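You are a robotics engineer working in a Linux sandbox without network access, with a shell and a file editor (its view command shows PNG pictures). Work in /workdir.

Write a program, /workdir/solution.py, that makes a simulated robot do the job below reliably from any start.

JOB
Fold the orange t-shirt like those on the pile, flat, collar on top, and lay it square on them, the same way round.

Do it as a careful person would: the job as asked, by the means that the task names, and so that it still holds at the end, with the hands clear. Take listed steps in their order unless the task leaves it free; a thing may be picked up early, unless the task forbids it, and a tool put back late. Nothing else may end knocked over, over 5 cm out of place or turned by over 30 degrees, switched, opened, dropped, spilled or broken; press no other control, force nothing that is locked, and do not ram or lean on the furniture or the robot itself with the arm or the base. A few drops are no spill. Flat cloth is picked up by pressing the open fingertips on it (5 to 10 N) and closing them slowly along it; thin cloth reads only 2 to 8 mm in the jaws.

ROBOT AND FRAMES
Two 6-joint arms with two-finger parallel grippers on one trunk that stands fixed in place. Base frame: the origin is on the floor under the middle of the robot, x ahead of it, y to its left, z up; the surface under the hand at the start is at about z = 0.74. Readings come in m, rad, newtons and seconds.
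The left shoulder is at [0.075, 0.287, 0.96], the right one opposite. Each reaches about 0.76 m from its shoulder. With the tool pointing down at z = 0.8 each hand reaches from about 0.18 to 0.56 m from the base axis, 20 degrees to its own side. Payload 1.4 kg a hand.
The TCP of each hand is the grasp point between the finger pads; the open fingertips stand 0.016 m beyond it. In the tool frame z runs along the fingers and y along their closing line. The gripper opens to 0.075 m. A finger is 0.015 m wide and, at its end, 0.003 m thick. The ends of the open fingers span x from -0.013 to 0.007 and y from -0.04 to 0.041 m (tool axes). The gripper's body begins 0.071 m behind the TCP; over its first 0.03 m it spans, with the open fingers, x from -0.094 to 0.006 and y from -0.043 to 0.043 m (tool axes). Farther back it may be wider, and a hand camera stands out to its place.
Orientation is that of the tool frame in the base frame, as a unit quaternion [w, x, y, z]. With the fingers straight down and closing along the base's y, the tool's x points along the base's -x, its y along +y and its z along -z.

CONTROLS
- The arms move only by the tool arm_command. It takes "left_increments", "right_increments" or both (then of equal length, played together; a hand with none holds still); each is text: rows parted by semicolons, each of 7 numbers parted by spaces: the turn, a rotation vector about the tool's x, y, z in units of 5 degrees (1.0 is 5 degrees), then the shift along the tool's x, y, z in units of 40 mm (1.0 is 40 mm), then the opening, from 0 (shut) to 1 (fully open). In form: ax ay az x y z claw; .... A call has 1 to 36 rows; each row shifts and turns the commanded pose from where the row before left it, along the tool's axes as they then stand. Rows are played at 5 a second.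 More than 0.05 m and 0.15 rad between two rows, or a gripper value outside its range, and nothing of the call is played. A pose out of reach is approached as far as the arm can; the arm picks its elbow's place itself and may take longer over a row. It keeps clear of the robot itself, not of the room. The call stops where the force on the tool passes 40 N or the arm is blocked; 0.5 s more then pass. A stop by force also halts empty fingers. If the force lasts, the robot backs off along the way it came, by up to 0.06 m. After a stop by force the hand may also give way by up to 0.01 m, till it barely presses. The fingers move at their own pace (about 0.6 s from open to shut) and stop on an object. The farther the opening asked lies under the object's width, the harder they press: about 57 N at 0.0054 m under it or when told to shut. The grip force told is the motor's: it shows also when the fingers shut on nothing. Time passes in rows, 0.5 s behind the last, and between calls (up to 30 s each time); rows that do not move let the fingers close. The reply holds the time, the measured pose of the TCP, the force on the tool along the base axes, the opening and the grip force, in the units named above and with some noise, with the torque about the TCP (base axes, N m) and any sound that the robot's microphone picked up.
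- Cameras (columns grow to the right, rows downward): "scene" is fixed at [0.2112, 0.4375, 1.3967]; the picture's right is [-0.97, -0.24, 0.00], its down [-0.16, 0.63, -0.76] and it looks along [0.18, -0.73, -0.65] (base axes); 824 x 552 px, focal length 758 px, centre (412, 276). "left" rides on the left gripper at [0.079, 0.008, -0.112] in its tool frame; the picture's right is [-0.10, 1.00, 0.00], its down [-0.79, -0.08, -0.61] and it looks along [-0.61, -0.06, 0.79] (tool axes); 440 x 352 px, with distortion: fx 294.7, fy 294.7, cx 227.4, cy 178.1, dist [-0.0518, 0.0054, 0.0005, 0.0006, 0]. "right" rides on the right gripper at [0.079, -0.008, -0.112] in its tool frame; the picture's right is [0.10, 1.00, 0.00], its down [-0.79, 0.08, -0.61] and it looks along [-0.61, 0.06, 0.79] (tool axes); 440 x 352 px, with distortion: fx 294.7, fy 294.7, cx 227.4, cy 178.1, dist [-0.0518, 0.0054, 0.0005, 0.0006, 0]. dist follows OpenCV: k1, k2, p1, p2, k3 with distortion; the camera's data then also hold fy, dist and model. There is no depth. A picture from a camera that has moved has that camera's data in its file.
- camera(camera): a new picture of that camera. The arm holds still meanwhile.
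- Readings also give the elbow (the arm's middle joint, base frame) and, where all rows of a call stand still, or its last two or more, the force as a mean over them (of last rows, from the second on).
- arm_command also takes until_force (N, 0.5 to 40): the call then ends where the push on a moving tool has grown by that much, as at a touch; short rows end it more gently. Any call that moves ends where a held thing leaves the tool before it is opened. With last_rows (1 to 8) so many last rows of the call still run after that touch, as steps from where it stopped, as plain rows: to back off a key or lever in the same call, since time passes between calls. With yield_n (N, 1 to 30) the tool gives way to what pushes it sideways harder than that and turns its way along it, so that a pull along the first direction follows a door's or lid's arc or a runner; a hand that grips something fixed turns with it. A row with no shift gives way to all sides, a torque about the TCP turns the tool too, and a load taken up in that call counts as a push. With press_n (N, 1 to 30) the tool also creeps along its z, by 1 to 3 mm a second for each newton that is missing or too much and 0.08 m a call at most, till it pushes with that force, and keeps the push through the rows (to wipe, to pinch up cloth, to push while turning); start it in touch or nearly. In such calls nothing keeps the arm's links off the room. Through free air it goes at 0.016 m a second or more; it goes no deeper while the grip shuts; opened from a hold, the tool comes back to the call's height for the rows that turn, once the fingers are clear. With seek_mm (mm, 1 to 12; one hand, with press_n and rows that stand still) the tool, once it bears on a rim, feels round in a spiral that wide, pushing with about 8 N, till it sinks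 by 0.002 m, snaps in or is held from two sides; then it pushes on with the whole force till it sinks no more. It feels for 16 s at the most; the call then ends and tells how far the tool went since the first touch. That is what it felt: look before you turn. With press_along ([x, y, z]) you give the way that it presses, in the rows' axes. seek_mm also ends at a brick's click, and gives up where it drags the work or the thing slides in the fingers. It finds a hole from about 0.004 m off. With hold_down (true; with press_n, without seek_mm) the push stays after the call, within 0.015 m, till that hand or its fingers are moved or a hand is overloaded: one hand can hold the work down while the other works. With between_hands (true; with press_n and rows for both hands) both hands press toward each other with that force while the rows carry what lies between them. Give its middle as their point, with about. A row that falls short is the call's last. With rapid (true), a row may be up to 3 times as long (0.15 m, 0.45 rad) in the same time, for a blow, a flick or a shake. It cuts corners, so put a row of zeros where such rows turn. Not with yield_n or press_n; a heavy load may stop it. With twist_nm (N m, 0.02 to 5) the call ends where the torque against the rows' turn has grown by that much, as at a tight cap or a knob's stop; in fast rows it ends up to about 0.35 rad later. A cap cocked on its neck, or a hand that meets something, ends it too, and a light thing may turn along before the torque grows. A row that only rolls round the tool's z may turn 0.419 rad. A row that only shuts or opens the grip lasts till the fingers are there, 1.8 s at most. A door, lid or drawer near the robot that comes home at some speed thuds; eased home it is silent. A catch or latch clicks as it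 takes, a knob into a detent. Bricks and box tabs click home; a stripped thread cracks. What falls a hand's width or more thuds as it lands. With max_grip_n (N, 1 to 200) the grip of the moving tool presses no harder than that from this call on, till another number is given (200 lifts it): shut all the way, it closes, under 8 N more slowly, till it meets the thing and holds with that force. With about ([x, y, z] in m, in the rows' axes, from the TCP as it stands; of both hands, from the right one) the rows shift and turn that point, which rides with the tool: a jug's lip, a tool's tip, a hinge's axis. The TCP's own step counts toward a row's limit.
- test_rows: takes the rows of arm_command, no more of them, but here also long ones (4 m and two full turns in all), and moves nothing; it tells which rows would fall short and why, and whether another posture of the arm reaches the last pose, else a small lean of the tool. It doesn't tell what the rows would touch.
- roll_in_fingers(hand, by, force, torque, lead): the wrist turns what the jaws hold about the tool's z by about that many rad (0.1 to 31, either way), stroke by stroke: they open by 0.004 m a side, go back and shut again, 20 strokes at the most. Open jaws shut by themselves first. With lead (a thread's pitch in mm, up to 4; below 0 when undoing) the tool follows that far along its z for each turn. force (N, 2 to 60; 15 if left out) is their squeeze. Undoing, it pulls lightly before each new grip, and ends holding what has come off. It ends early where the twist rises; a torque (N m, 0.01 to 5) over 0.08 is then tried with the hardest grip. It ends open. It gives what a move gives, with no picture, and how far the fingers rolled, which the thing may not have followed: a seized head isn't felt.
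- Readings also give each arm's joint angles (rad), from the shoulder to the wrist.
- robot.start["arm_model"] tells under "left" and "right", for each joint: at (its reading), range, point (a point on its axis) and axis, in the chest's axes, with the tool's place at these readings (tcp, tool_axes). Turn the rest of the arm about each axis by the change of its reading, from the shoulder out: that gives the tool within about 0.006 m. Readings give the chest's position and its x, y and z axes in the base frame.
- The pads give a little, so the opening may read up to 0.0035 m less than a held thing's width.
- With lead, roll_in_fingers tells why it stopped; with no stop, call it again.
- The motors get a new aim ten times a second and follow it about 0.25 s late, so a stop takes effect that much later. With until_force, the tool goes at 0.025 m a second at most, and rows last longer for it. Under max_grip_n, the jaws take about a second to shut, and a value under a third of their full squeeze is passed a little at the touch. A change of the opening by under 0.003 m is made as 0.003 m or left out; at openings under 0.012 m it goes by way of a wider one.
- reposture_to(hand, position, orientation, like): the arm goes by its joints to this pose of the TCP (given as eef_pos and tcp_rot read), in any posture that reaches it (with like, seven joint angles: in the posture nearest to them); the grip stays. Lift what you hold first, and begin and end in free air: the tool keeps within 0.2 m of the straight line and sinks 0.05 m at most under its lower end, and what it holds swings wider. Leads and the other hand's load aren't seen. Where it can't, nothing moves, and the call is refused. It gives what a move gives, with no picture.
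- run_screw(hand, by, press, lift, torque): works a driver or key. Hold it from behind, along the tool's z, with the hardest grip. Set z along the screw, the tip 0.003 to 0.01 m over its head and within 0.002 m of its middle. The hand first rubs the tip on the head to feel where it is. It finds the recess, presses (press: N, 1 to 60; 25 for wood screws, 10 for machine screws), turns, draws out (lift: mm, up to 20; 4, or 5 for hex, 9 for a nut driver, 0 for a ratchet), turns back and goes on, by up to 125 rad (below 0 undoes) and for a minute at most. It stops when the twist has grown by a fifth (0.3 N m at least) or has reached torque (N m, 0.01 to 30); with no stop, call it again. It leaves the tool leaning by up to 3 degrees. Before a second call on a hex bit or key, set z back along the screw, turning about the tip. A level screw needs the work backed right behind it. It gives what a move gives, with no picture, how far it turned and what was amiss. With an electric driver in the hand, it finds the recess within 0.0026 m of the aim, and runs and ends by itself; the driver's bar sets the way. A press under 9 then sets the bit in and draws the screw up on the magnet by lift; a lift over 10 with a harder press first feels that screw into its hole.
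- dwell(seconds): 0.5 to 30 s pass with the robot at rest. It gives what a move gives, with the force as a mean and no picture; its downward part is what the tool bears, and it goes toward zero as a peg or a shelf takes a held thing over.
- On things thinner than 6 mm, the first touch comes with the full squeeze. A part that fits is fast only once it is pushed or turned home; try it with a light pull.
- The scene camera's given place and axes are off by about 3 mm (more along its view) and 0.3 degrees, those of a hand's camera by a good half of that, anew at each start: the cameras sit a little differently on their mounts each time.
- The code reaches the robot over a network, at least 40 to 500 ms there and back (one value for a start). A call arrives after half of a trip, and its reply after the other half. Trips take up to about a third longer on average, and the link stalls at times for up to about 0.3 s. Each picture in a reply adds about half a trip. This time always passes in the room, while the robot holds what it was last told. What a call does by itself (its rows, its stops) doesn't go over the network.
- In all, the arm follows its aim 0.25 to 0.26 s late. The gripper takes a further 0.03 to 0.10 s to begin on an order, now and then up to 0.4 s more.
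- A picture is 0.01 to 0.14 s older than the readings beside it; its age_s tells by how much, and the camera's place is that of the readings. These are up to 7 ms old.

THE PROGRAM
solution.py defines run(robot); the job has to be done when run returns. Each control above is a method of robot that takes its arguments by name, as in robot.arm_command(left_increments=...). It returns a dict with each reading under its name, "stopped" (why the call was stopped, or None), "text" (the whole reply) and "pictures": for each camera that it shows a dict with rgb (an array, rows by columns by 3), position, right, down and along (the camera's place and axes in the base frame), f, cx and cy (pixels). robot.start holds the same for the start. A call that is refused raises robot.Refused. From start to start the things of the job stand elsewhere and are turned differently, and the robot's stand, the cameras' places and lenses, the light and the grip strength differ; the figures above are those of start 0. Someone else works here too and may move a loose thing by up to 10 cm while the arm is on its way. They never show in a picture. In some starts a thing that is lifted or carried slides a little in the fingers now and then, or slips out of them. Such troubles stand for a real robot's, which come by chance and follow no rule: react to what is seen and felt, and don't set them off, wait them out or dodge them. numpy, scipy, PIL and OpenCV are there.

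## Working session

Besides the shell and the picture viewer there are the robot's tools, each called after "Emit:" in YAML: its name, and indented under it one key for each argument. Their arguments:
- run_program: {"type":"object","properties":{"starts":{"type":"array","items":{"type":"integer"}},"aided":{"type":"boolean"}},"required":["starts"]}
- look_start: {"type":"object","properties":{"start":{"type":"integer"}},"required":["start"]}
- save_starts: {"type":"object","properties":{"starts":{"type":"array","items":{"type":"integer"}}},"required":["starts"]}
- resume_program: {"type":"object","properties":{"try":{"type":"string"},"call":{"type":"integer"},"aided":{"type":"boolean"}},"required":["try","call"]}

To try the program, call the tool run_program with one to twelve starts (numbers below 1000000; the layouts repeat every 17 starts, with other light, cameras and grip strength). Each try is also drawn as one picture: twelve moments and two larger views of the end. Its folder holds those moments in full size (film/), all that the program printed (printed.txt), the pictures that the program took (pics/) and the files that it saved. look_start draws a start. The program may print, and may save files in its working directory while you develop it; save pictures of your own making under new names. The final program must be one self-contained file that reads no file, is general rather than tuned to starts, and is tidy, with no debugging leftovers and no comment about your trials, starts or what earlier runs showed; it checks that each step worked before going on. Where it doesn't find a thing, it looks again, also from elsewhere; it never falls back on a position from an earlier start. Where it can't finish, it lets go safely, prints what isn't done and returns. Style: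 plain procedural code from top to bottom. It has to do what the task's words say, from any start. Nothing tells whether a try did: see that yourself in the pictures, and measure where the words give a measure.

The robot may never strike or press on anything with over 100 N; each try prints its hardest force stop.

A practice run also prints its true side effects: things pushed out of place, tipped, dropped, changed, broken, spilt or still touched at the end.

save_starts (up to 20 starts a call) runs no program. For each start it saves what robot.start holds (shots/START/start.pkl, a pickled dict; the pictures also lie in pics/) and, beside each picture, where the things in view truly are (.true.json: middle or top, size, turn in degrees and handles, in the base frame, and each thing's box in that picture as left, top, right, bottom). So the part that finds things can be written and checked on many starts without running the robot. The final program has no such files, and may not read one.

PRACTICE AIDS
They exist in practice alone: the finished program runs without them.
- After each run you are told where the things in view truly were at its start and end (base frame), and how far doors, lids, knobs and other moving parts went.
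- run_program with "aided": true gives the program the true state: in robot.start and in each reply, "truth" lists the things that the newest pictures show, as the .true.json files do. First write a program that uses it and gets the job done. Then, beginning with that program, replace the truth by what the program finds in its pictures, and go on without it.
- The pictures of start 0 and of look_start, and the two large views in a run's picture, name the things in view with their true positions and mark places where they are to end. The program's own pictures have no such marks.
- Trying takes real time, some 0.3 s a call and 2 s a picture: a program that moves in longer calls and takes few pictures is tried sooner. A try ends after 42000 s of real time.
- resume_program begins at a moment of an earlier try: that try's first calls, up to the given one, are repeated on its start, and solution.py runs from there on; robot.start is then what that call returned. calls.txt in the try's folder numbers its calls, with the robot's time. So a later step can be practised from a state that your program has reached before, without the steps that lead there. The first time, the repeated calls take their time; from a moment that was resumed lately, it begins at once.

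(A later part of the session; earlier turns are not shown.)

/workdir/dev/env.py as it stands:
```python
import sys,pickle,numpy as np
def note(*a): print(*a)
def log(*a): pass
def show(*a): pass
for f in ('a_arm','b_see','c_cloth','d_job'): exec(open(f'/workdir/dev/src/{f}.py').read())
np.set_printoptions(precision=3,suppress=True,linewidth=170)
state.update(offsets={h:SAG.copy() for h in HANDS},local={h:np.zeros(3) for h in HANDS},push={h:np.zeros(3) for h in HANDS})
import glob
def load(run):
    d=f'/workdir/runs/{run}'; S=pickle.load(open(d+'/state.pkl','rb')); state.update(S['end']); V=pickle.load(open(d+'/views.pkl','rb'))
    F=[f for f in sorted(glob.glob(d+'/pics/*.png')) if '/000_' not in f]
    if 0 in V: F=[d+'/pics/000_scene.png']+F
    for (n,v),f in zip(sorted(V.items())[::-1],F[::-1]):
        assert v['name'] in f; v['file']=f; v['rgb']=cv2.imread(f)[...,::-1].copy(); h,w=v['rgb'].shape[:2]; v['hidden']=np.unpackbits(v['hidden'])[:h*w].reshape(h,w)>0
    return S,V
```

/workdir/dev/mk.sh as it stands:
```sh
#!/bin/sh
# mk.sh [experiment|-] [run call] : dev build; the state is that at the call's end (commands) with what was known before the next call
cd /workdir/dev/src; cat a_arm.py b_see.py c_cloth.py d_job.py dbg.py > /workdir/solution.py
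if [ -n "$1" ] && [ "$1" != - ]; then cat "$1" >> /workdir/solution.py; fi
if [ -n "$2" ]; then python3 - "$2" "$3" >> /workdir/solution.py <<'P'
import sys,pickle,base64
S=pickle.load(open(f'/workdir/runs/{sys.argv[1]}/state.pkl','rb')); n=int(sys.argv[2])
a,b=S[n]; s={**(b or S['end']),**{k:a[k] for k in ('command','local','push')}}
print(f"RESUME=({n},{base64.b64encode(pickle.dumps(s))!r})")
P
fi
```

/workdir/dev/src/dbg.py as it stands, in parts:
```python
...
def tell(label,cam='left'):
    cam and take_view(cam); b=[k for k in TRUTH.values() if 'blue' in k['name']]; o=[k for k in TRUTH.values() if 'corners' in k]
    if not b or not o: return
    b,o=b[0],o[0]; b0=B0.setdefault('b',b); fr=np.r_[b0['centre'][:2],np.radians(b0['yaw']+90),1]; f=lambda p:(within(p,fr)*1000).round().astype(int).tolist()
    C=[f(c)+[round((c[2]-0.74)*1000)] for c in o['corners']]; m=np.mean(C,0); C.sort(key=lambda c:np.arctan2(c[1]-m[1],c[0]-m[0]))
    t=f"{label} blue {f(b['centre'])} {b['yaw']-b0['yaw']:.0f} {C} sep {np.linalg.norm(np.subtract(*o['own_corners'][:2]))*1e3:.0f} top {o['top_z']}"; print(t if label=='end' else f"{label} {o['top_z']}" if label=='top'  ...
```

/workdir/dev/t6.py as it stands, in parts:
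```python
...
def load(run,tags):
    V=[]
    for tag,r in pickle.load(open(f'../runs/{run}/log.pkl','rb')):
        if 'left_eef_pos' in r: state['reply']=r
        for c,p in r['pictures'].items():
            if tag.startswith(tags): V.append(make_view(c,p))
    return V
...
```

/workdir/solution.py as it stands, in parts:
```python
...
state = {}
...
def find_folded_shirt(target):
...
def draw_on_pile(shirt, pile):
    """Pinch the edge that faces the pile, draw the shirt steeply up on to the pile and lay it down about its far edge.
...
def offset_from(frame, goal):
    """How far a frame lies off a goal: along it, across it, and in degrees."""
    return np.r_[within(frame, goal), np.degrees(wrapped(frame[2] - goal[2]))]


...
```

```bash
cd /workdir/dev && cat src/a_arm.py
```

```text
"""Fold the orange t-shirt and lay it square on the pile.

Both hands fold in its left side, its right side and its upper half. The left hand then slides it beside the pile,
turned the pile's way round, draws it on to the pile and pats it flat. A look after each step tells what comes next.
"""
from contextlib import suppress

import cv2
import numpy as np
from scipy.linalg import block_diag
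from scipy.spatial.transform import Rotation

HANDS = ("left", "right")
SIDE = {"left": 1, "right": -1}
OTHER = {"left": "right", "right": "left"}
TABLE = 0.74
PILE_TOP = TABLE + 0.041
OPEN = 0.075
UP = np.array([0.0, 0.0, 1.0])

state = {}


class Trouble(Exception):
    """A step has failed; the text tells what is not done."""


# ---------------------------------------------------------------- geometry

def turn(vector):
    return Rotation.from_rotvec(vector).as_matrix()


def heading(degrees):
    return np.array([np.cos(np.radians(degrees)), np.sin(np.radians(degrees)), 0.0])


def bearing(vector):
    return np.degrees(np.arctan2(vector[1], vector[0]))


def wrapped(angle):
    return (angle + np.pi) % (2 * np.pi) - np.pi


def unit(vector):
    return vector / (np.linalg.norm(vector, axis=-1, keepdims=True) + 1e-12)


def tool(yaw, tilt=0.0, toward=None):
    """Fingers down and closing across the heading yaw; their tips lean by tilt toward a heading."""
    axis = heading((yaw if toward is None else toward) - 90)
    return turn(np.radians(tilt) * axis) @ turn(np.radians(yaw) * UP) @ np.diag([-1.0, 1.0, -1.0])


def placed(outline, frame):
    """An outline's points on the table for a frame (x, y, yaw in rad, scale)."""
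    c, s = np.cos(frame[2]), np.sin(frame[2])
    return frame[:2] + frame[3] * np.asarray(outline) @ np.array([[c, s], [-s, c]])


def within(points, frame):
    """Points on the table as along and across a frame."""
    return placed(np.asarray(points)[..., :2] - frame[:2], np.array([0, 0, -frame[2], 1]))


def blend(a, b, share):
    return a @ turn(share * Rotation.from_matrix(a.T @ b).as_rotvec())


# ---------------------------------------------------------------- the arms' build

UPPER_ARM, FOREARM, FOREARM_BEND = 0.264, 0.2523, 0.2409
WRIST, HAND_LENGTH, HAND_OFFSET = 0.074, 0.1664, 0.0439
# Balls that stand for the hand: x, y, z (tool axes), radius, and the way that they follow the opening.
HAND_BALLS = np.array([[x, s * y, z, radius, s * follows] for s in (-1, 1) for x, y, z, radius, follows in (
    (0.003, 0.002, 0.011, 0.01, 0.5), (-0.002, 0.018, -0.02, 0.012, 0.5), (-0.062, 0.023, -0.057, 0.008, 0.5),
    (-0.004, 0.051, -0.053, 0.014, 0), (-0.085, 0.051, -0.068, 0.012, 0))]
    + [[-0.05, 0, -0.11, 0.028, 0], [-0.046, 0, -0.17, 0.036, 0],
       [0.089, 0, -0.125, 0.012, 0], [0.028, 0, -0.115, 0.013, 0]])
FINGERTIPS = [0, 5]
SAG = np.array([0, 0.01, 0, 0.025, 0, 0])
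STAND_FRONT, STAND_TOP = 0.163, 0.864
WALL_RANGE = 0.56, 0.69


def shoulder(hand):
    return np.array([0.06, 0.3 * SIDE[hand], 0.96])


def joints(hand, position, axes):
    """Joint angles for tool poses, and how far the elbow has to stretch."""
    x, y, z = axes[..., 0], axes[..., 1], axes[..., 2]
    wrist = position - HAND_LENGTH * z - HAND_OFFSET * x - shoulder(hand)
    swing = np.arctan2(wrist[..., 1], wrist[..., 0])
    c, s = np.cos(swing), np.sin(swing)
    pitch = np.arctan2(-z[..., 2], z[..., 0] * c + z[..., 1] * s)
    yaw = np.arcsin(np.clip(z[..., 1] * c - z[..., 0] * s, -1, 1))
    back = np.stack([np.sin(pitch) * c, np.sin(pitch) * s, np.cos(pitch)], -1)
    roll = np.arctan2((y * back).sum(-1), -(x * back).sum(-1))
    out = np.hypot(wrist[..., 0], wrist[..., 1]) - 0.02 - WRIST * np.cos(pitch)
    high = wrist[..., 2] + WRIST * np.sin(pitch)
    stretch = np.hypot(out, high)
    span, rise = np.clip(stretch, 0.05, UPPER_ARM + FOREARM - 1e-6), np.arctan2(high, out)
    upper = rise + np.arccos(np.clip((UPPER_ARM ** 2 + span ** 2 - FOREARM ** 2) / (2 * UPPER_ARM * span), -1, 1))
    fore = rise - np.arccos(np.clip((FOREARM ** 2 + span ** 2 - UPPER_ARM ** 2) / (2 * FOREARM * span), -1, 1))
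    fore = fore - FOREARM_BEND
    return np.stack([swing, np.pi / 2 - upper, upper - fore, pitch + fore, yaw, roll], -1), stretch


def links_of(hand, angles):
    """The places of shoulder, elbow and wrist, the way the wrist points, and the normal of the arm's plane."""
    swing, lift, elbow, pitch = (angles[..., k, None] for k in range(4))
    out = np.cos(swing) * [1, 0, 0] + np.sin(swing) * [0, 1, 0]
    upper = np.pi / 2 - lift
    fore = upper - elbow
    ways = [np.cos(a) * out + np.sin(a) * UP for a in (upper, fore + FOREARM_BEND, fore - pitch)]
    root = shoulder(hand) + 0.02 * out
    bend = root + UPPER_ARM * ways[0]
    return root, bend, bend + FOREARM * ways[1], ways[2], np.cross(UP, out)


def tool_pose(hand, angles):
    """Tool poses for joint angles."""
    _, _, wrist, way, across = links_of(hand, angles)
    yaw, roll = angles[..., 4, None], angles[..., 5, None]
    back = np.cross(way, across)
    z = np.cos(yaw) * way + np.sin(yaw) * across
    x = -np.cos(roll) * back + np.sin(roll) * np.cross(back, z)
    return wrist + WRIST * way + HAND_LENGTH * z + HAND_OFFSET * x, np.stack([x, np.cross(z, x), z], -1)


def balls_of(hand, position, axes, gap):
    """Centres and radii of balls that fill the hand and the arm, for true poses, as the controller sees them."""
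    angles = joints(hand, position - state["local"][hand], axes)[0] - state["offsets"][hand]
    position, axes = tool_pose(hand, angles)
    local = HAND_BALLS[:, :3] + np.multiply.outer(gap, HAND_BALLS[:, 4:] * [0, 1, 0])
    root, bend, wrist, way, across = links_of(hand, angles)
    arm = [(wrist, 0.03), (wrist + WRIST * way + 0.063 * np.cross(way, across), 0.036), (bend, 0.07)]
    arm += [(bend + f * (wrist - bend), 0.045) for f in (0.25, 0.5, 0.75)]
    arm += [(bend + f * (root - bend), 0.045) for f in (0.25, 0.5)]
    centres = np.concatenate([position[..., None, :] + np.einsum("...ij,...kj->...ki", axes, local),
                              np.stack([centre for centre, _ in arm], -2)], -2)
    return centres, np.r_[HAND_BALLS[:, 3], [radius for _, radius in arm]]


def overlaps(a, b):
    """By how many metres each pair from two sets of balls is closer than it should be."""
    apart = np.linalg.norm(a[0][..., :, None, :] - b[0][..., None, :, :], axis=-1)
    return (0.018 + a[1][:, None] + b[1] - apart).reshape(*apart.shape[:-2], -1)


def shifted(hand, position, axes, offsets):
    """The pose that results when the joints stand off by these angles."""
    angles = joints(hand, position, axes)[0]
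    (p0, r0), (p1, r1) = tool_pose(hand, angles), tool_pose(hand, angles + offsets)
    return position + p1 - p0, r1 @ np.swapaxes(r0, -1, -2) @ axes


def strains(hand, position, axes, gap):
    """By how many metres true poses overstep the arm's reach, its joints' ends, the stand, table, pile and wall."""
    angles, stretch = joints(hand, position - state["local"][hand], axes)
    angles = angles - state["offsets"][hand]
    centres, radii = balls = balls_of(hand, position, axes, gap)
    front, top = centres[..., 0] - STAND_FRONT - 0.004, centres[..., 2] - STAND_TOP - 0.009
    stand = np.where((front > 0) & (top > 0), np.hypot(front, top), np.maximum(front, top))
    table = np.delete(TABLE - 0.004 + radii - centres[..., 2], FINGERTIPS, -1)
    if "pile" in state:
        beyond = np.abs(within(centres[..., :len(HAND_BALLS), :], state["pile"]["frame"])) - state["pile"]["outline"][2]
        beyond = np.concatenate([beyond, centres[..., :len(HAND_BALLS), 2:] - PILE_TOP], -1)
        clear = np.linalg.norm(np.maximum(beyond, 0), axis=-1) + np.minimum(beyond.max(-1), 0)
        wall = np.clip(state["pile"]["frame"][1] + 0.19, *WALL_RANGE)
        table = np.concatenate([table, HAND_BALLS[:, 3] - 0.004 - clear, centres[..., 1] + radii - wall], -1)
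    reach = np.stack([0.19 - stretch, stretch - 0.508, 0.2 * (-1.2 - angles[..., 1])], -1)
    return np.concatenate([reach, 0.2 * (np.abs(angles[..., 3:]) - [1.5, 1.45, 2.0]), radii - stand, table], -1), balls


def tcp_for(tip, axes, gap=0.0):
    """The TCP that puts the middle between the fingertips over tip, their lowest corner at its height."""
    lever = axes @ np.array([-0.003, 0, 0.016])
    lever[..., 2] -= 0.01 * np.abs(axes[..., 2, 0]) + (gap / 2 + 0.002) * np.abs(axes[..., 2, 1])
    return tip - lever


def tip_of(pose):
    return pose[0] - tcp_for(np.zeros(3), pose[1], pose[2])


def plan(goals, weights=None, smooth=1.0):
    """Poses for each hand's list of (tip, axes, gap) goals, turned no more than reach and room call for.

    A hand's weights tell how much a turn about the vertical, the tool's x and the tool's y is shunned.
    """
    hands, count = list(goals), max(len(path) for path in goals.values())
    tips, wanted, gaps = ({hand: np.array([path[min(k, len(path) - 1)][part] for k in range(count)])
                           for hand, path in goals.items()} for part in range(3))
    size = 3 * len(hands)

    def poses_of(turns):
        poses, shape = {}, (*turns.shape[:-1], 3, 3)
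        for k, hand in enumerate(hands):
            yaw, lean, tilt = (turn((turns[..., 3 * k + i, None] * axis).reshape(-1, 3)).reshape(shape)
                               for i, axis in enumerate((UP, [1, 0, 0], [0, 1, 0])))
            axes = yaw @ wanted[hand] @ lean @ tilt
            poses[hand] = tcp_for(tips[hand], axes, gaps[hand]), axes, gaps[hand]
        return poses

    def faults_of(turns):
        faults, balls = zip(*[strains(hand, *pose) for hand, pose in poses_of(turns).items()])
        return np.concatenate(faults + ((overlaps(*balls),) if len(balls) == 2 else ()), -1)

    prior = np.kron(np.eye(count), np.diag(np.ravel([(weights or {}).get(hand, (1, 1, 1)) for hand in hands]) ** 2))
    steps = np.kron(np.diff(np.eye(count), axis=0), np.eye(size))
    prior = prior + smooth ** 2 * steps.T @ steps
    turns = np.zeros((count, size))
    for round_ in range(45):
        faults = faults_of(turns + 1e-4 * np.eye(size + 1, size, -1)[:, None])
        softness = 0.0012 + 0.01 * 0.85 ** round_
        costs = 0.15 * np.logaddexp(0, faults / softness)
        slopes = (costs[1:] - costs[0]) / 1e-4
        normal = prior + block_diag(*np.einsum("ink,jnk->nij", slopes, slopes))
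        step = -np.linalg.solve(normal, prior @ turns.ravel() + np.einsum("ink,nk->ni", slopes, costs[0]).ravel())
        turns += 0.6 * step.reshape(count, size) / max(1, np.abs(step).max() / 0.25)
    worst = faults_of(turns).max(-1)
    if worst.max() > 0.004:
        places = ", ".join(f"{hand} hand at {tips[hand][worst.argmax()].round(2)}" for hand in hands)
        raise Trouble(f"out of reach: {places}")
    return {hand: list(zip(*poses)) for hand, poses in poses_of(turns).items()}


# ---------------------------------------------------------------- moving

def read_pose(hand):
    w, x, y, z = state["reply"][hand + "_tcp_rot"]
    return np.array(state["reply"][hand + "_eef_pos"]), Rotation.from_quat([x, y, z, w]).as_matrix()


def gap_of(hand):
    return state["reply"][hand + "_finger_gap"]


def true_pose(hand):
    position, axes = shifted(hand, *read_pose(hand), state["offsets"][hand])
    return position + state["local"][hand], axes, gap_of(hand)


def to_command(hand, pose):
    position, axes = shifted(hand, pose[0] - state["local"][hand], pose[1], -state["offsets"][hand])
    return position + state["push"][hand], axes, pose[2]


def aim_of(hand):
    """The true pose that the hand was last sent to."""
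    position, axes, gap = state["command"][hand]
    position, axes = shifted(hand, position - state["push"][hand], axes, state["offsets"][hand])
    return position + state["local"][hand], axes, gap


def rows_between(a, b, step):
    angle = Rotation.from_matrix(a[1].T @ b[1]).magnitude()
    return max(1, int(np.ceil(max(np.linalg.norm(b[0] - a[0]) / step, angle / 0.145) - 0.02)))


def move(paths, step=0.04):
    """Lead the hands through their lists of true poses (TCP, axes, gap), in step with each other."""
    length = max(len(path) for path in paths.values())
    poses = {hand: [state["command"][hand]] for hand in paths}
    for k in range(length):
        goals = {hand: to_command(hand, path[min(k, len(path) - 1)]) for hand, path in paths.items()}
        count = max(rows_between(poses[hand][-1], goals[hand], step) for hand in paths)
        for hand, b in goals.items():
            a = poses[hand][-1]
            poses[hand] += [(a[0] + (b[0] - a[0]) * f, blend(a[1], b[1], f), a[2] + (b[2] - a[2]) * f)
                            for f in np.arange(1, count + 1) / count]
    for first in range(0, len(next(iter(poses.values()))) - 1, 36):
        parts = {hand: poses[hand][first:first + 37] for hand in paths}
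        rows = {hand + "_increments": ";".join(map(row_text, part, part[1:])) for hand, part in parts.items()}
        state["command"] |= {hand: part[-1] for hand, part in parts.items()}  #D
        reply = state["reply"] = state["robot"].arm_command(**rows)
        state["command"] |= {hand: part[-1] for hand, part in parts.items()}
        short = max(np.linalg.norm(read_pose(hand)[0] - state["command"][hand][0]) for hand in paths)
        if reply["stopped"] or ("out of reach" in reply["text"] and short > 0.02):
            for hand in paths:
                state["command"][hand] = (*read_pose(hand), state["command"][hand][2])
            raise Trouble(f"the arm fell short of its way ({reply['stopped'] or 'out of reach'})")


def row_text(a, b):
    angles = np.degrees(Rotation.from_matrix(a[1].T @ b[1]).as_rotvec()) / 5
    shift = a[1].T @ (b[0] - a[0]) / 0.04
    return " ".join(f"{value:.5f}" for value in (*angles, *shift, np.clip(b[2] / OPEN, 0, 1)))


def travel(goals):
    """Take empty hands to these poses by evenly turning joints, keeping them off the table."""
    paths = {}
    for hand, goal in goals.items():
        state["local"][hand], state["push"][hand] = np.zeros(3), np.zeros(3)
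        start = aim_of(hand)
        a, b = joints(hand, *start[:2])[0], joints(hand, *goal[:2])[0]
        positions, axes = tool_pose(hand, a + (b - a) * np.linspace(0, 1, 121)[1:-1, None])
        positions[:, 2] = np.maximum(positions[:, 2], min(start[0][2], goal[0][2], 0.9))
        paths[hand] = [start] + [(p, r, goal[2]) for p, r in zip(positions, axes)] + [goal]
    keep = [0]
    for k in range(1, 120):
        if any(rows_between(path[keep[-1]], path[k + 1], 0.045) > 1 for path in paths.values()):
            keep.append(k)
    move({hand: [path[k] for k in keep[1:] + [120]] for hand, path in paths.items()}, 0.048)


def parked(hand):
    return np.array([0.3, 0.45 * SIDE[hand], 0.95]), tool(20 * SIDE[hand], 15), OPEN


def park(hands=HANDS):
    away = [hand for hand in hands if np.linalg.norm(aim_of(hand)[0] - parked(hand)[0]) > 0.03]
    if away:
        travel({hand: parked(hand) for hand in away})


def begin(robot):
    state.update(robot=robot, reply=robot.start, offsets={}, local={}, push={}, command={}, repeats=0)
    for hand in HANDS:
        state["offsets"][hand] = SAG.copy()
        state["local"][hand], state["push"][hand] = np.zeros(3), np.zeros(3)
        state["command"][hand] = (*read_pose(hand), min(gap_of(hand), OPEN))
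```

```bash
cd /workdir/dev && cat src/x78.py; cat src/dbg.py; cat src/x79.py; ls ../runs | tail -5
```

```text
_move=move; STEP=[0]
def move(paths,step=0.04):
    if step in (0.012,0.007,0.006) and len(paths['left'])>1:
        for p in paths['left']:
            _move({'left':[p]},step); take_view('left'); b=[k for k in TRUTH.values() if 'blue' in k['name']][0]; o=[k for k in TRUTH.values() if 'corners' in k][0]; b0=B0['b']
            fr=np.r_[b0['centre'][:2],np.radians(b0['yaw']+90),1]; f=lambda p:(within(p,fr)*1000).round().astype(int).tolist()
            C=sorted([f(c)+[round((c[2]-0.74)*1000)] for c in o['corners']],key=lambda c:c[1])[:2]; t=tip_of(true_pose('left'))
            print('hand',f(t)[1],round((t[2]-.74)*1000),'blue',f(b['centre'])[1],round(b['centre'][2]*1000-771),b['tilt'],'far',*sorted(C),'sep',round(np.linalg.norm(np.subtract(*o['own_corners'][:2]))*1e3))
    else: _move(paths,step)
def job(): draw_on_pile(state['shirt'],state['pile']); look_at('left',state['pile']['seen at']); tell('end',None)


import time, pickle, copy, base64
np.set_printoptions(precision=3, suppress=True, linewidth=170)
LOG=[]; SNAP={}; T0=time.time(); TXT=[]; TRUTH={}
def log(*a): TXT.append(' '.join(str(k) for k in a))
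def note(*a):
    log('##',*a)
    if a[0] in ('EXC','!!','off'): print(f"[{state['robot'].n}]",*a)
def snap(): return copy.deepcopy({k:v for k,v in state.items() if k not in('robot','reply')})
class Spy:
    def __init__(s,robot,n=0): s.r=robot; s.start=robot.start; s.Refused=robot.Refused; s.n=n
    def __getattr__(s,name):
        def call(**k):
            import sys
            SNAP[s.n]=(SNAP.get(s.n,(snap(),))[0],snap())
            r=getattr(s.r,name)(**k); s.n+=1; SNAP[s.n]=(snap(),None)
            f=sys._getframe(1); tags=[]
            while f and len(tags)<4 and f.f_code.co_name not in ('run','_run'): tags.append(f.f_code.co_name); f=f.f_back
            tag='<'.join(t for t in tags if t not in ('move','take_view','job'))
            LOG.append((s.n,tag,{k:v for k,v in r.items() if k!='pictures'},state['command'].copy())); TRUTH.update({t['name']:t for t in r.get('truth',[])})
            if name=='arm_command':
                for h in HANDS:
                    if h+'_increments' in k:
                        c=state['command'][h]; p=np.array(r[h+'_eef_pos']); w,x,y,z=r[h+'_tcp_rot']; R=Rotation.from_quat([x,y,z,w]).as_matrix()
                        log(f"[{s.n}] {tag} t={r['t']:.1f} w={time.time()-T0:.0f} n={k[h+'_increments'].count(';')+1} {h[0]} tip={tip_of((p,R,r[h+'_finger_gap'])).round(3)} err={((p-c[0])*1000).round()} F={np.round(r[h+'_ft_force'])} gap={r[h+'_finger_gap']} gf={r[h+'_finger_force']:.0f}")
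                extra=[l for l in r['text'].split('\n') if not l.startswith(('left_','right_','chest','t:','left j','right j','stops so far'))]
                if extra: note('!!',extra)
            else: log(f"[{s.n}] {tag} {name} {k} w={time.time()-T0:.0f}")
            return r
        return call
VIEWS={}
_make_view=make_view
def make_view(name,picture):
    v=_make_view(name,picture); VIEWS[state['robot'].n]=v; return v
def dump():
    pickle.dump(LOG,open('log.pkl','wb')); SNAP['end']=snap(); pickle.dump(SNAP,open('state.pkl','wb')); open('log.txt','w').write('\n'.join(TXT)+'\n')
    pickle.dump({n:{k:x for k,x in v.items() if k!='rgb'}|{'hidden':np.packbits(v['hidden'])} for n,v in VIEWS.items()},open('views.pkl','wb'))
RESUME=None; _run=run
def after(): pass
def job(): lay_on_pile(state['shirt'],state['table'])
def run(robot):
    spy=Spy(robot,RESUME[0] if RESUME else 0)
    try:
        if RESUME:
            begin(spy); state.update(pickle.loads(base64.b64decode(RESUME[1]))); job()
        else: _run(spy)
        after()
    except Exception as e:
        import traceback; note('EXC',repr(e),[f'{f.name}:{f.lineno}' for f in traceback.extract_tb(e.__traceback__)[1:]])
        if type(robot).__name__=='Fake': raise
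    finally: dump()
def show(cam='scene'):
    take_view(cam); log('    ',[(k['name'][7:11],k['centre'],k['yaw']+90,k['tilt']) for k in TRUTH.values() if 'yaw' in k], [(k['corners'],k['top_z'],k.get('own_corners'),k.get('neck')) for k in TRUTH.values() if 'corners' in k])
def inspect(frame,hand='left',z=0.79,dirs=(0,60,120,180,270)):
    mount = orthonormal(np.array([[-0.1 * SIDE[hand], 1, 0], [-0.79, -0.08 * SIDE[hand], -0.61],[-0.61, -0.06 * SIDE[hand], 0.79]]).T)
    for d in dirs:
        dd,el,r,roll=(a.ravel() for a in np.meshgrid(np.radians(d+np.degrees(frame[2])+np.arange(-30,31,10)),np.radians(np.arange(15,56,5)),[0.24,0.28,0.32],np.radians(np.arange(0,360,15))))
        off=np.c_[np.cos(dd)*np.cos(el),np.sin(dd)*np.cos(el),np.sin(el)]; cam=np.r_[frame[:2],z]+r[:,None]*off; along=-off
        down=unit(-UP+along*along[:,2:]); down=down*np.cos(roll)[:,None]+np.cross(along,down)*np.sin(roll)[:,None]
        axes=np.stack([np.cross(down,along),down,along],-1)@mount.T; places=cam-axes@np.array([0.079,0.008*SIDE[hand],-0.112])
        f,b=strains(hand,places,axes,OPEN); ang=joints(hand,places,axes)[0]
        good=(f<-0.004).all(1)&(np.abs(ang[:,3:])<[1.42,1.4,1.93]).all(1)&(places[:,0]>0.2)&((b[0][...,2]-b[1]).min(1)>0.84)&((b[0][...,1]+b[1]).max(1)<max(0.62,frame[1]+0.2))
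        if not good.any(): log('no inspect',d); continue
        k=np.where(good,-el-0.5*np.abs(wrapped(dd-np.radians(d)-frame[2]))-0.1*np.abs(wrapped(roll)),-99).argmax()
        p,R,g=aim_of(hand)
        travel({hand:(np.r_[frame[:2]-[0.05,0],1.0],tool(0,20),OPEN)}); travel({hand:(places[k],axes[k],OPEN)}); take_view(hand)
B0={}
def tell(label,cam='left'):
    cam and take_view(cam); b=[k for k in TRUTH.values() if 'blue' in k['name']]; o=[k for k in TRUTH.values() if 'corners' in k]
    if not b or not o: return
    b,o=b[0],o[0]; b0=B0.setdefault('b',b); fr=np.r_[b0['centre'][:2],np.radians(b0['yaw']+90),1]; f=lambda p:(within(p,fr)*1000).round().astype(int).tolist()
    C=[f(c)+[round((c[2]-0.74)*1000)] for c in o['corners']]; m=np.mean(C,0); C.sort(key=lambda c:np.arctan2(c[1]-m[1],c[0]-m[0]))
    t=f"{label} blue {f(b['centre'])} {b['yaw']-b0['yaw']:.0f} {C} sep {np.linalg.norm(np.subtract(*o['own_corners'][:2]))*1e3:.0f} top {o['top_z']}"; print(t if label=='end' else f"{label} {o['top_z']}" if label=='top' else t[:t.index('[[')]+t[t.index('sep'):t.index('top')],end='\n' if label=='end' else '; '); log('TELL',t)
def status(label=''):
    b=[k for k in TRUTH.values() if 'blue' in k['name']][0]; o=[k for k in TRUTH.values() if 'corners' in k][0]; b0=B0.setdefault('b',b)
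    fr=np.r_[b0['centre'][:2],np.radians(b0['yaw']+90),1]; f=lambda p:(within(p,fr)*1000).round().astype(int).tolist()
    C=sorted([f(c)+[round((c[2]-0.74)*1000)] for c in o['corners']],key=lambda c:c[1])[:2]; t=tip_of(true_pose('left'))
    print(label,'hand',f(t)[1],round((t[2]-.74)*1000),'blue',f(b['centre'])[1],'far',*sorted(C),'sep',round(np.linalg.norm(np.subtract(*o['own_corners'][:2]))*1e3))
def side_pose(frame,hand='right'):
    mount = orthonormal(np.array([[-0.1 * SIDE[hand], 1, 0], [-0.79, -0.08 * SIDE[hand], -0.61],[-0.61, -0.06 * SIDE[hand], 0.79]]).T)
    dd,el,r,roll,pan=(a.ravel() for a in np.meshgrid(frame[2]+np.radians(180+np.arange(0,41,5)),np.radians(np.arange(5,41,5)),[0.26,0.3,0.34],np.radians(np.arange(0,360,15)),np.radians([-15,0,15])))
    off=np.c_[np.cos(dd)*np.cos(el),np.sin(dd)*np.cos(el),np.sin(el)]; cam=np.r_[placed([0,-0.115],frame),0.79]+r[:,None]*off
    along=-np.c_[np.cos(dd+pan)*np.cos(el),np.sin(dd+pan)*np.cos(el),np.sin(el)]
    down=unit(-UP+along*along[:,2:]); down=down*np.cos(roll)[:,None]+np.cross(along,down)*np.sin(roll)[:,None]
    axes=np.stack([np.cross(down,along),down,along],-1)@mount.T; places=cam-axes@np.array([0.079,0.008*SIDE[hand],-0.112])
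    f,b=strains(hand,places,axes,OPEN); ang=joints(hand,places,axes)[0]; L=balls_of('left',*aim_of('left'))
    good=(f<-0.004).all(1)&(np.abs(ang[:,3:])<[1.42,1.4,1.93]).all(1)&((b[0][...,2]-b[1]).min(1)>0.775)&(overlaps(b,L).max(-1)<-0.02)&((within(b[0][:,:14],frame)[...,0]+b[1][:14]).max(1)<-0.15)
    k=np.where(good,-el-2*np.abs(wrapped(dd-np.pi-frame[2])),-99).argmax(); print('side',good.sum(),np.degrees([dd[k]-frame[2],el[k],roll[k]]).round(),places[k])
    return places[k],axes[k],OPEN
def job():
    shirt,pile=state['shirt'],state['pile']; frame, place, half = shirt["frame"], pile["frame"], shirt["outline"][1, 1]; yaw=np.degrees(place[2])
    radius=2*half-0.042; line=0.005-0.025*wrapped(frame[2]-place[2]); firm={"left": (4, 1, 1)}
    def goal(across,height,lean=0): return np.r_[placed([line, across], place), TABLE + height], tool(yaw, lean, yaw + 90), 0.0
    p=side_pose(place); travel({'right':(p[0]+[0,-0.05,0.07],*p[1:])}); move({'right':[p]}); take_view('right'); status()
    a,b=np.array([-0.072, radius - 0.017]),np.array([-0.041, radius + 0.01])
    for f in np.linspace(0,1,5): move(plan({'left':[goal(*(a+f*(b-a)),15)]},firm),0.007); take_view('right'); status()
093_start171
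093_start172
093_start178
094_start172
095_start172
```

```bash
cd /workdir/dev && cat src/c_cloth.py; cat ../runs/094_start172/printed.txt | cut -c1-200 | tail -50
```

```text
# ---------------------------------------------------------------- handling cloth

def plan_pinches(wishes, gap, lean=0.0, weights=(1, 8, 0.7)):
    """Pinches of edges for (spot, inward heading) wishes: one finger stands on spot, the other one closes toward it.

    Leaning outward, the hand puts more of its push on the outer finger. A repeated step leans a little differently.
    """
    goals, lean = {}, lean + (0, -2, 2)[state["repeats"] % 3]
    for hand, (spot, inward) in wishes.items():
        easy = 0.6 * bearing(spot - shoulder(hand)[:2])
        axes = tool(easy + (inward - easy) % 180 - 90, lean, inward)
        goals[hand] = [(np.r_[spot, TABLE + height] - heading(inward) * opening / 2, axes, opening)
                       for height, opening in ((0.04, gap), (-0.005, gap), (-0.005, 0.0))]
    grasps = {}
    for hand, poses in plan(goals, dict.fromkeys(goals, weights), 20).items():
        spot, inward = wishes[hand]
        axes = poses[1][1]
        across = unit(axes[:, 1] * [1, 1, 0]) * np.sign(axes[:, 1] @ heading(inward))
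        grasps[hand] = {"spot": np.array(spot), "axes": axes, "across": across, "gap": gap,
                        "outward": unit(spot - shoulder(hand)[:2])}
        log("   pinch", hand, np.round(spot, 3), "change", round(bearing(across) - inward), "lean", np.degrees(axes[2, 1]).round(), "tilt", np.degrees(np.arcsin(axes[2, 0])).round())  #D
    return grasps


def pinch_pose(grasp, height, gap=None, back=0.0):
    gap = grasp["gap"] if gap is None else gap
    tip = np.r_[grasp["spot"] - back * grasp["outward"], height] - grasp["across"] * gap / 2
    return tcp_for(tip, grasp["axes"], gap), grasp["axes"], gap


def goal_over(grasp, height):
    return tip_of(pinch_pose(grasp, TABLE + height)), grasp["axes"], grasp["gap"]


def poses_for(goals, weights=None):
    return {hand: path[0] for hand, path in plan({hand: [goal] for hand, goal in goals.items()}, weights).items()}


def hover(grasp, height=0.026):
    return [pinch_pose(grasp, TABLE + height)] * 2


def make_up_lag(hand):
    state["push"][hand] = state["command"][hand][0] - read_pose(hand)[0]


def settle(hand, shirt, spread=0.02):
    """Close over an edge of the shirt, see by how much the hand is off the place where it is thought to be."""
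    view = take_view(hand)
    edges, height = edges_of(view, orange(view["rgb"]), 3), FORMS[shirt["form"]][2]
    near = np.linalg.norm(on_plane(edges[0], camera_pose(view), height)[0] - true_pose(hand)[0][:2], axis=1) < 0.11
    edges, outline = (edges[0][near], edges[1][near]), placed(shirt["outline"], shirt["frame"])
    error, misses = fit_edges([edges], lambda x: ([camera_pose(view, error=x)], outline),
                              np.array([0.008] * 3 + [spread, spread, 0.0005]), height, 0.03)
    note("settle", hand, (error[3:5] * 1000).round(), round(share_on(misses), 2), len(misses[0]))  #D
    if len(misses[0]) < 25 or share_on(misses) < 0.4 or np.linalg.norm(error[3:]) > 0.055 * share_on(misses):
        raise Trouble(f"the shirt's edge is not under the {hand} hand")
    state["local"][hand] = error[3:]


def pinch(grasps, press=0.005, back=0.0):
    """From hovering, press the open fingertips on the table, and shut them with the inner one staying where it is.

    The fingertips of a stretched arm creep outward under the push; they are held back by so much.
    """
    feeling = dict(grasps)
    for hand in grasps:
        make_up_lag(hand)
    move({hand: [pinch_pose(grasp, TABLE + z, None, back / 3) for z in (0.012, 0.003, -0.004)]
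          for hand, grasp in grasps.items()})
    for depth in (0.004, 0.009, 0.014, 0.019):
        for hand in list(feeling):
            height = tip_of(true_pose(hand))[2] - TABLE
            log("   touch", hand, round(height * 1000, 1), depth)  #D
            if height + depth > 0.004:
                state["local"][hand][2] += 0.001 - height
                state["push"][hand][2] = np.clip(state["push"][hand][2], -0.004, 0)
                del feeling[hand]
        if not feeling:
            break
        move({hand: [pinch_pose(grasp, TABLE - depth - 0.005, None, back / 3)] for hand, grasp in feeling.items()})
    move({hand: [pinch_pose(grasp, TABLE - press, grasp["gap"] * (1 - shut), back * min(1, 0.5 + shut))
                 for shut in np.r_[np.linspace(0, 1, 8), 1]] for hand, grasp in grasps.items()})
    for hand in grasps:
        state["push"][hand] = np.zeros(3)
    check_hold(grasps, 0.0011)


def check_hold(hands, least=0.0007):
    for hand in hands:
        if gap_of(hand) < least:
            raise Trouble(f"the {hand} hand has no hold of the shirt")


def brush_off(tip, axes, onward):
    """Goals that let go at tip and stroke the pinched bit of cloth flat on the way out, rising clear of the stand."""
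    return [(np.maximum(tip + onward * far + UP * high, [STAND_FRONT + 0.06 if high > 0.01 else 0, -1, 0]), axes, 0.014)
            for far, high in ((0, 0), (0, 0), (0.015, 0.002), (0.03, 0.005), (0.036, 0.03), (0.036, 0.07))]


def let_go():
    """Open the hands where they are, raise those that are low, and take them aside."""
    for hand in HANDS:
        state["push"][hand] = np.zeros(3)
        position, axes, held = true_pose(hand)
        if position[2] < 0.9:
            gap, eased = max(held, 0.03), position + 0.004 * UP
            clear = np.maximum(tip_of((position, axes, gap)) + 0.09 * UP, [0.24, -1, 0])
            with suppress(Trouble):
                move({hand: [(eased, axes, held)] + [(eased, axes, gap)] * 3 + [(position + 0.03 * UP, axes, gap)]})
            with suppress(Trouble):
                move(plan({hand: [(clear, axes, gap)]}))
    park()
start blue [0, 0] 0 sep 21 ; hand -222 113 blue 0 0 0 far [-87, -324, 17] [127, -318, 11] sep 28
hand -169 119 blue 0 0 0 far [-99, -281, 16] [113, -249, 10] sep 25
hand -93 131 blue 0 0 0 far [-113, -195, 12] [99, -173, 7] sep 25
hand -71 137 blue 0 0 0 far [-112, -178, 10] [98, -156, 7] sep 25
hand -41 163 blue 19 0 0 far [-109, -125, 18] [101, -118, 23] sep 32
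hand -32 169 blue 19 0 0 far [-106, -121, 25] [102, -110, 30] sep 36
hand -20 169 blue 19 0 0 far [-104, -120, 27] [106, -101, 40] sep 36
hand -14 170 blue 19 0 0 far [-105, -117, 30] [107, -98, 43] sep 36
hand 3 160 blue 19 0 0 far [-100, -122, 28] [107, -97, 46] sep 36
hand 20 145 blue 19 0 0 far [-101, -122, 35] [108, -96, 49] sep 34
hand 41 126 blue 19 0 0 far [-100, -116, 48] [111, -93, 54] sep 34
[114] off slide 0.021 hang 0.003
s30 blue [-5, 19] 2 sep 34 ; hand 66 94 blue 19 0 0 far [-95, -108, 59] [114, -86, 57] sep 30
hand 81 68 blue 19 0 0 far [-91, -100, 66] [115, -82, 58] sep 32
hand 82 51 blue 19 0 0 far [-91, -100, 67] [114, -81, 60] sep 33
end blue [-5, 19] 2 [[-93, -102, 63], [116, -82, 57], [98, 100, 47], [-101, 75, 54]] sep 36 top 0.824
```

```bash
cd /workdir/dev && cat > src/x80.py <<'E'
def job():
    draw_on_pile(state['shirt'],state['pile']); s=find_folded_shirt(state['pile']['seen at']); tell('end',None); print('seen',offset_from(s['frame'],state['pile']['frame']),s['outline'][2]*2,'before',state['shirt']['outline'][2]*2)
_run2=run
def run(robot):
    global RESUME
    RESUME=min(STATES,key=lambda r:np.linalg.norm(pickle.loads(base64.b64decode(r[1]))['command']['left'][0]-robot.start['left_eef_pos'])); _run2(robot)
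E
cat > mkv.sh <<'E'
#!/bin/sh
# mkv.sh 'old' 'new' ... : dev build with all resume states and substitutions
cd /workdir/dev; ./mk.sh x80.py; echo "STATES=[]" >> ../solution.py
for f in res/*.py; do cat $f >> ../solution.py; echo "STATES.append(RESUME)" >> ../solution.py; done
python3 - "$@" <<'P'
import sys
s=open('/workdir/solution.py').read(); a=sys.argv[1:]
for o,n in zip(a[::2],a[1::2]):
    assert s.count(o)==1,o
    s=s.replace(o,n)
open('/workdir/solution.py','w').write(s); compile(s,'s','exec')
P
E
chmod +x mkv.sh; ls res; ./mkv.sh '(-0.095, radius - 0.023, 15), (-0.072, radius - 0.017, 15),' '(-0.095, radius - 0.023, 15), (-0.076, radius - 0.017, 15),' '(-0.041, radius + 0.01, 15), (-0.031, radius + 0.015, 15), (-0.02, radius + 0.014, 15)]' '(-0.058, radius + 0.01, 15), (-0.05, radius + 0.022, 15), (-0.036, radius + 0.022, 15), (-0.02, radius + 0.014, 15)]'; python3 - <<'P'
import sys; sys.path.insert(0,'/workdir')
import solution as S,pickle,base64
for r in S.STATES:
    s=pickle.loads(base64.b64decode(r[1])); print(r[0],s['command']['left'][0],s['shirt']['outline'][2]*2)
P
grep -h "^8[3-6]\|^94" ../runs/093_start1{72,66,68}/calls.txt ../runs/091_start155/calls.txt | cut -c1-80
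```

```text
155.py
166.py
168.py
172.py
86 [0.293 0.418 1.121] [0.233 0.199]
94 [0.39  0.366 1.111] [0.23  0.202]
83 [0.462 0.464 1.117] [0.225 0.193]
85 [0.355 0.373 1.115] [0.233 0.202]
83 171.8 s camera
84 174.0 s arm_command
85 174.1 s camera
86 179.1 s arm_command
94 197.0 s arm_command
83 169.4 s arm_command
84 173.9 s arm_command
85 173.9 s camera
86 177.1 s arm_command
94 197.2 s camera
83 208.4 s camera
84 212.8 s arm_command
85 214.3 s arm_command
86 214.6 s camera
94 237.4 s arm_command
83 176.1 s arm_command
84 176.2 s camera
85 178.8 s arm_command
86 178.9 s camera
94 198.3 s arm_command
```

Emit:
resume_program:
  try: "093_start172"
  call: 85
  aided: true

```text
start 172: the program ran to its end; ended at 207 s after 14 calls; force stops 0; side effects: none; picture: runs/096_start172/film.png
truly, at the start (base frame, m): orange t-shirt middle [0.436, -0.041, 0.742], its own corners (two of the hem, then the upper outer ends) [[0.176, -0.223, 0.742], [0.177, 0.142, 0.743], [0.563, 0.233, 0.743], [0.562, -0.316, 0.743]], the middle of its top edge [0.66, -0.042, 0.742], 100% lying open; folded blue t-shirt middle [0.388, 0.411, 0.771], turned -61.0 degrees; folded grey t-shirt middle [0.388, 0.412, 0.75], turned -63.0 degrees
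truly, at the end (base frame, m): orange t-shirt middle [0.39, 0.404, 0.796], its own corners (two of the hem, then the upper outer ends) [[0.465, 0.486, 0.789], [0.48, 0.462, 0.793], [0.401, 0.469, 0.795], [0.414, 0.379, 0.79]], the middle of its top edge [0.477, 0.472, 0.792], 24% lying open; folded blue t-shirt middle [0.388, 0.411, 0.771], turned -61.0 degrees; folded grey t-shirt middle [0.388, 0.412, 0.75], turned -63.0 degrees
start blue [0, 0] 0 sep 21 ; [95] off slide -0.0 hang 0.005
s30 blue [0, 0] 0 sep 29 ; end blue [0, 0] 0 [[-97, -110, 64], [113, -90, 41], [94, 91, 51], [-99, 67, 52]] sep 29 top 0.824
seen [ 0.003 -0.002  6.27 ] [0.226 0.203] before [0.233 0.202]
```

Emit:
resume_program:
  try: "093_start166"
  call: 94
  aided: true

```text
start 166: the program ran to its end; ended at 228 s after 14 calls; force stops 0; side effects: none; picture: runs/097_start166/film.png
truly, at the start (base frame, m): orange t-shirt middle [0.542, -0.135, 0.742], its own corners (two of the hem, then the upper outer ends) [[0.253, -0.266, 0.742], [0.321, 0.093, 0.743], [0.717, 0.111, 0.742], [0.615, -0.428, 0.743]], the middle of its top edge [0.762, -0.177, 0.742], 100% lying open; folded blue t-shirt middle [0.427, 0.36, 0.771], turned -117.0 degrees; folded grey t-shirt middle [0.428, 0.365, 0.75], turned -118.0 degrees
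truly, at the end (base frame, m): orange t-shirt middle [0.438, 0.372, 0.796], its own corners (two of the hem, then the upper outer ends) [[0.542, 0.347, 0.791], [0.544, 0.326, 0.791], [0.452, 0.377, 0.791], [0.415, 0.388, 0.794]], the middle of its top edge [0.54, 0.33, 0.794], 27% lying open; folded blue t-shirt middle [0.431, 0.377, 0.771], turned -114.0 degrees; folded grey t-shirt middle [0.428, 0.365, 0.75], turned -118.0 degrees
start blue [0, 0] 0 sep 16 ; [104] off slide 0.02 hang 0.01
s30 blue [-4, 17] 3 sep 24 ; end blue [-4, 17] 3 [[-92, -81, 55], [112, -84, 48], [109, 107, 53], [-107, 99, 51]] sep 21 top 0.824
seen [0.009 0.012 4.161] [0.223 0.21 ] before [0.23  0.202]
```

```bash
cd /workdir/dev && ./mkv.sh '(-0.095, radius - 0.023, 15), (-0.072, radius - 0.017, 15),' '(-0.1, radius - 0.023, 15), (-0.082, radius - 0.014, 15),' '(-0.041, radius + 0.01, 15), (-0.031, radius + 0.015, 15), (-0.02, radius + 0.014, 15)]' '(-0.068, radius + 0.012, 15), (-0.06, radius + 0.026, 15), (-0.044, radius + 0.025, 15), (-0.02, radius + 0.014, 15)]'
```

```text
(no output)
```

Emit:
resume_program:
  try: "093_start166"
  call: 94
  aided: true

```text
start 166: the program ran to its end; ended at 228 s after 14 calls; force stops 0; side effects: none; picture: runs/098_start166/film.png
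truly, at the start (base frame, m): orange t-shirt middle [0.542, -0.135, 0.742], its own corners (two of the hem, then the upper outer ends) [[0.253, -0.266, 0.742], [0.321, 0.093, 0.743], [0.717, 0.111, 0.742], [0.615, -0.428, 0.743]], the middle of its top edge [0.762, -0.177, 0.742], 100% lying open; folded blue t-shirt middle [0.427, 0.36, 0.771], turned -117.0 degrees; folded grey t-shirt middle [0.428, 0.365, 0.75], turned -118.0 degrees
truly, at the end (base frame, m): orange t-shirt middle [0.437, 0.37, 0.795], its own corners (two of the hem, then the upper outer ends) [[0.538, 0.344, 0.789], [0.543, 0.323, 0.79], [0.453, 0.378, 0.789], [0.415, 0.386, 0.794]], the middle of its top edge [0.539, 0.329, 0.792], 27% lying open; folded blue t-shirt middle [0.43, 0.377, 0.771], turned -113.0 degrees; folded grey t-shirt middle [0.428, 0.365, 0.75], turned -118.0 degrees
start blue [0, 0] 0 sep 16 ; [104] off slide 0.019 hang 0.011
s30 blue [-4, 15] 4 sep 25 ; end blue [-5, 17] 4 [[-91, -83, 56], [114, -85, 49], [93, 119, 67], [-107, 97, 51]] sep 22 top 0.824
seen [0.009 0.01  3.862] [0.223 0.21 ] before [0.23  0.202]
```

Emit:
resume_program:
  try: "093_start172"
  call: 85
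  aided: true

```text
start 172: the program ran to its end; ended at 207 s after 14 calls; force stops 0; side effects: none; picture: runs/099_start172/film.png
truly, at the start (base frame, m): orange t-shirt middle [0.436, -0.041, 0.742], its own corners (two of the hem, then the upper outer ends) [[0.176, -0.223, 0.742], [0.177, 0.142, 0.743], [0.563, 0.233, 0.743], [0.562, -0.316, 0.743]], the middle of its top edge [0.66, -0.042, 0.742], 100% lying open; folded blue t-shirt middle [0.388, 0.411, 0.771], turned -61.0 degrees; folded grey t-shirt middle [0.388, 0.412, 0.75], turned -63.0 degrees
truly, at the end (base frame, m): orange t-shirt middle [0.382, 0.419, 0.794], its own corners (two of the hem, then the upper outer ends) [[0.459, 0.502, 0.79], [0.475, 0.475, 0.791], [0.393, 0.484, 0.794], [0.406, 0.394, 0.79]], the middle of its top edge [0.473, 0.489, 0.792], 24% lying open; folded blue t-shirt middle [0.349, 0.45, 0.771], turned -55.0 degrees; folded grey t-shirt middle [0.388, 0.412, 0.75], turned -63.0 degrees
start blue [0, 0] 0 sep 21 ; [95] off slide 0.057 hang -0.016
s30 blue [-15, 53] 6 sep 31 ; end blue [-15, 53] 6 [[-97, -92, 46], [115, -69, 34], [96, 107, 48], [-102, 83, 53]] sep 31 top 0.824
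seen [0.004 0.017 7.935] [0.23  0.197] before [0.233 0.202]
```

Emit:
resume_program:
  try: "093_start168"
  call: 83
  aided: true

```text
start 168: the program ran to its end; ended at 244 s after 14 calls; force stops 0; side effects: none; picture: runs/100_start168/film.png
truly, at the start (base frame, m): orange t-shirt middle [0.493, -0.005, 0.742], its own corners (two of the hem, then the upper outer ends) [[0.231, -0.184, 0.742], [0.236, 0.181, 0.743], [0.624, 0.267, 0.743], [0.616, -0.281, 0.743]], the middle of its top edge [0.717, -0.008, 0.742], 100% lying open; folded blue t-shirt middle [0.515, 0.451, 0.771], turned -72.0 degrees; folded grey t-shirt middle [0.517, 0.458, 0.75], turned -74.0 degrees
truly, at the end (base frame, m): orange t-shirt middle [0.508, 0.467, 0.796], its own corners (two of the hem, then the upper outer ends) [[0.599, 0.537, 0.786], [0.618, 0.5, 0.79], [0.525, 0.509, 0.801], [0.524, 0.442, 0.791]], the middle of its top edge [0.608, 0.51, 0.802], 23% lying open; folded blue t-shirt middle [0.494, 0.48, 0.771], turned -68.0 degrees; folded grey t-shirt middle [0.517, 0.458, 0.75], turned -74.0 degrees
start blue [0, 0] 0 sep 12 ; [93] off slide 0.03 hang -0.004
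s30 blue [-11, 34] 4 sep 48 ; end blue [-11, 34] 4 [[-96, -78, 58], [121, -64, 30], [85, 114, 84], [-110, 101, 47]] sep 42 top 0.834
seen [0.005 0.014 2.391] [0.218 0.195] before [0.225 0.193]
```

Emit:
resume_program:
  try: "091_start155"
  call: 86
  aided: true

```text
start 155: the program ran to its end; ended at 212 s after 14 calls; force stops 0; side effects: none; picture: runs/101_start155/film.png
truly, at the start (base frame, m): orange t-shirt middle [0.436, -0.041, 0.742], its own corners (two of the hem, then the upper outer ends) [[0.176, -0.223, 0.742], [0.177, 0.142, 0.743], [0.563, 0.233, 0.743], [0.562, -0.316, 0.743]], the middle of its top edge [0.66, -0.042, 0.742], 100% lying open; folded blue t-shirt middle [0.388, 0.411, 0.771], turned -61.0 degrees; folded grey t-shirt middle [0.388, 0.412, 0.75], turned -63.0 degrees
truly, at the end (base frame, m): orange t-shirt middle [0.374, 0.416, 0.795], its own corners (two of the hem, then the upper outer ends) [[0.465, 0.496, 0.795], [0.475, 0.471, 0.796], [0.391, 0.484, 0.798], [0.386, 0.389, 0.79]], the middle of its top edge [0.465, 0.475, 0.793], 25% lying open; folded blue t-shirt middle [0.369, 0.426, 0.771], turned -59.0 degrees
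start blue [0, 0] 0 sep 20 ; [96] off slide 0.027 hang -0.006
s30 blue [-9, 22] 2 sep 28 ; end blue [-9, 22] 2 [[-119, -87, 56], [109, -80, 35], [96, 99, 53], [-111, 95, 58]] sep 27 top 0.822
seen [-0.005  0.009  2.921] [0.227 0.196] before [0.233 0.199]
```

```bash
cd /workdir/dev && cat t67.py; ls ../runs/093_start172 ../runs/099_start172 ../runs/099_start172/pics; ls ../shots | head -50; cat ../runs/099_start172/pics/*true.json | head -c 2500
```

```text
from env import *
import re,json
from fake import PILES
R=[]
for d in [k for a in sys.argv[1:] for k in sorted(glob.glob('/workdir/runs/'+a))]:
    try: L=open(d+'/log.txt').read().split('\n')
    except Exception: continue
    st=[i for i,l in enumerate(L) if l.startswith('TELL start')]; hi=[i for i,l in enumerate(L) if l.startswith('TELL high')]; en=[l for l in L if l.startswith('TELL end')]
    if not st or not en or not hi: continue
    C=lambda l:np.array(json.loads(l[l.index('[['):l.index(']]')+2])); B=lambda l:json.loads(l[l.index('['):l.index(']')+1])
    n=int(d.split('start')[1]); q=PILES[n%17]; fr=np.array([q[0],q[1],np.radians(q[2]),1]); h=L[hi[-1]]
    l=[k for k in L[st[-1]:hi[-1]] if 'tip=' in k][-1]; tip=np.array(re.search(r'tip=\[(.*?)\]',l)[1].split(),float); err=np.array(re.search(r'err=\[(.*?)\]',l)[1].split(),float)
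    c=C(h); s=C(L[st[-1]])
    R.append([int(d.split('/')[-1][:3]),n,n%17,np.hypot(q[0]-.06,q[1]-.3)*1000,q[2],B(h)[1],B(en[-1])[1],float(h.split('top')[1])*1000-740,*c[:2,1],*c[:2,2],c[2:,1].mean(),c[2:,2].mean(),err[2],float(re.search(r'gap=(\S+)',l)[1])*1e4,s[:,1].mean(),s[2:,1].mean()-s[:2,1].mean()])
R=np.array(R); R=R[np.argsort(R[:,3])]
print('  run    n  lay dist  yaw  bHi bEnd  top  farA farB  zA   zB  nearY nearZ errz gap  y0   W0')
for r in R: print(*[f'{k:4.0f}' for k in r])
print(np.corrcoef(np.c_[np.minimum(R[:,6],20),R[:,3:]].T)[0,1:].round(2))
../runs/093_start172:
calls.txt
film.png
printed.txt
solution.py

../runs/099_start172:
calls.txt
film
film.png
log.pkl
log.txt
pics
printed.txt
solution.py
state.pkl
views.pkl

../runs/099_start172/pics:
111_left.json
111_left.png
114_left.json
114_left.png
123_left.json
123_left.png
128_left.json
128_left.png
0
1
10
11
12
13
14
15
16
2
3
4
5
6
7
8
9cat: '../runs/099_start172/pics/*true.json': No such file or directory
```

```bash
cd /workdir/dev && python3 - <<'P'
import glob,json,numpy as np,collections
D=collections.defaultdict(list)
for d in sorted(glob.glob('/workdir/runs/0[6-9]*')):
    try: L=open(d+'/log.txt').read().split('\n')
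    except Exception: continue
    en=[l for l in L if l.startswith('TELL end')]
    if not en: continue
    l=en[-1]; D[int(d.split('start')[1])%17].append((int(d.split('/')[-1][:3]),json.loads(l[l.index('['):l.index(']')+1])[1]))
for n in range(17):
    T={}
    for f in glob.glob(f'/workdir/shots/{n}/**/*.true.json',recursive=True):
        j=json.load(open(f))
        for t in (j if isinstance(j,list) else j.get('things',j)): T[t['name']]=t
    b=[t for k,t in T.items() if 'blue' in k]; g=[t for k,t in T.items() if 'grey' in k]
    s=''
    if b and g:
        b,g=b[0],g[0]; a=np.radians(b['yaw']+90); d=np.subtract(g['centre'],b['centre'])[:2]; s=f"over {1000*d@[-np.sin(a),np.cos(a)]:.0f} dyaw {g['yaw']-b['yaw']:.0f}"
    print(n,s,[x for r,x in D[n] if r>=75])
print(b)
P
```

```text
0 over -3 dyaw -1 [0]
1 over -3 dyaw -2 [15]
2 over 1 dyaw -2 [0, 19, 0, 53]
3 over -4 dyaw -1 [0, 0, 2]
4  [0, 13]
5 over 1 dyaw -2 [34, 9]
6  [0, 0]
7 over 2 dyaw -1 [0, 21, 0, 7, 9]
8 over 7 dyaw -1 [7, 53]
9 over 2 dyaw -2 [14, 24, 0, 0]
10 over -1 dyaw -1 [4, 2]
11 over 3 dyaw -1 [4, 32, 3, 3, 16, 4]
12 over 0 dyaw -2 [21, 0]
13 over 5 dyaw -1 [0, 0, 17, 17]
14 over -6 dyaw -1 [3, 0]
15 over 6 dyaw -2 [29, 2]
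16 over -6 dyaw -2 [0]
{'name': 'folded blue t-shirt', 'centre': [0.356, 0.334, 0.771], 'size': [0.215, 0.244, 0.021], 'yaw': -98.0, 'tilt': 0, 'foot_top_z': [0.761, 0.781], 'box': [368, -3, 461, 198]}
```

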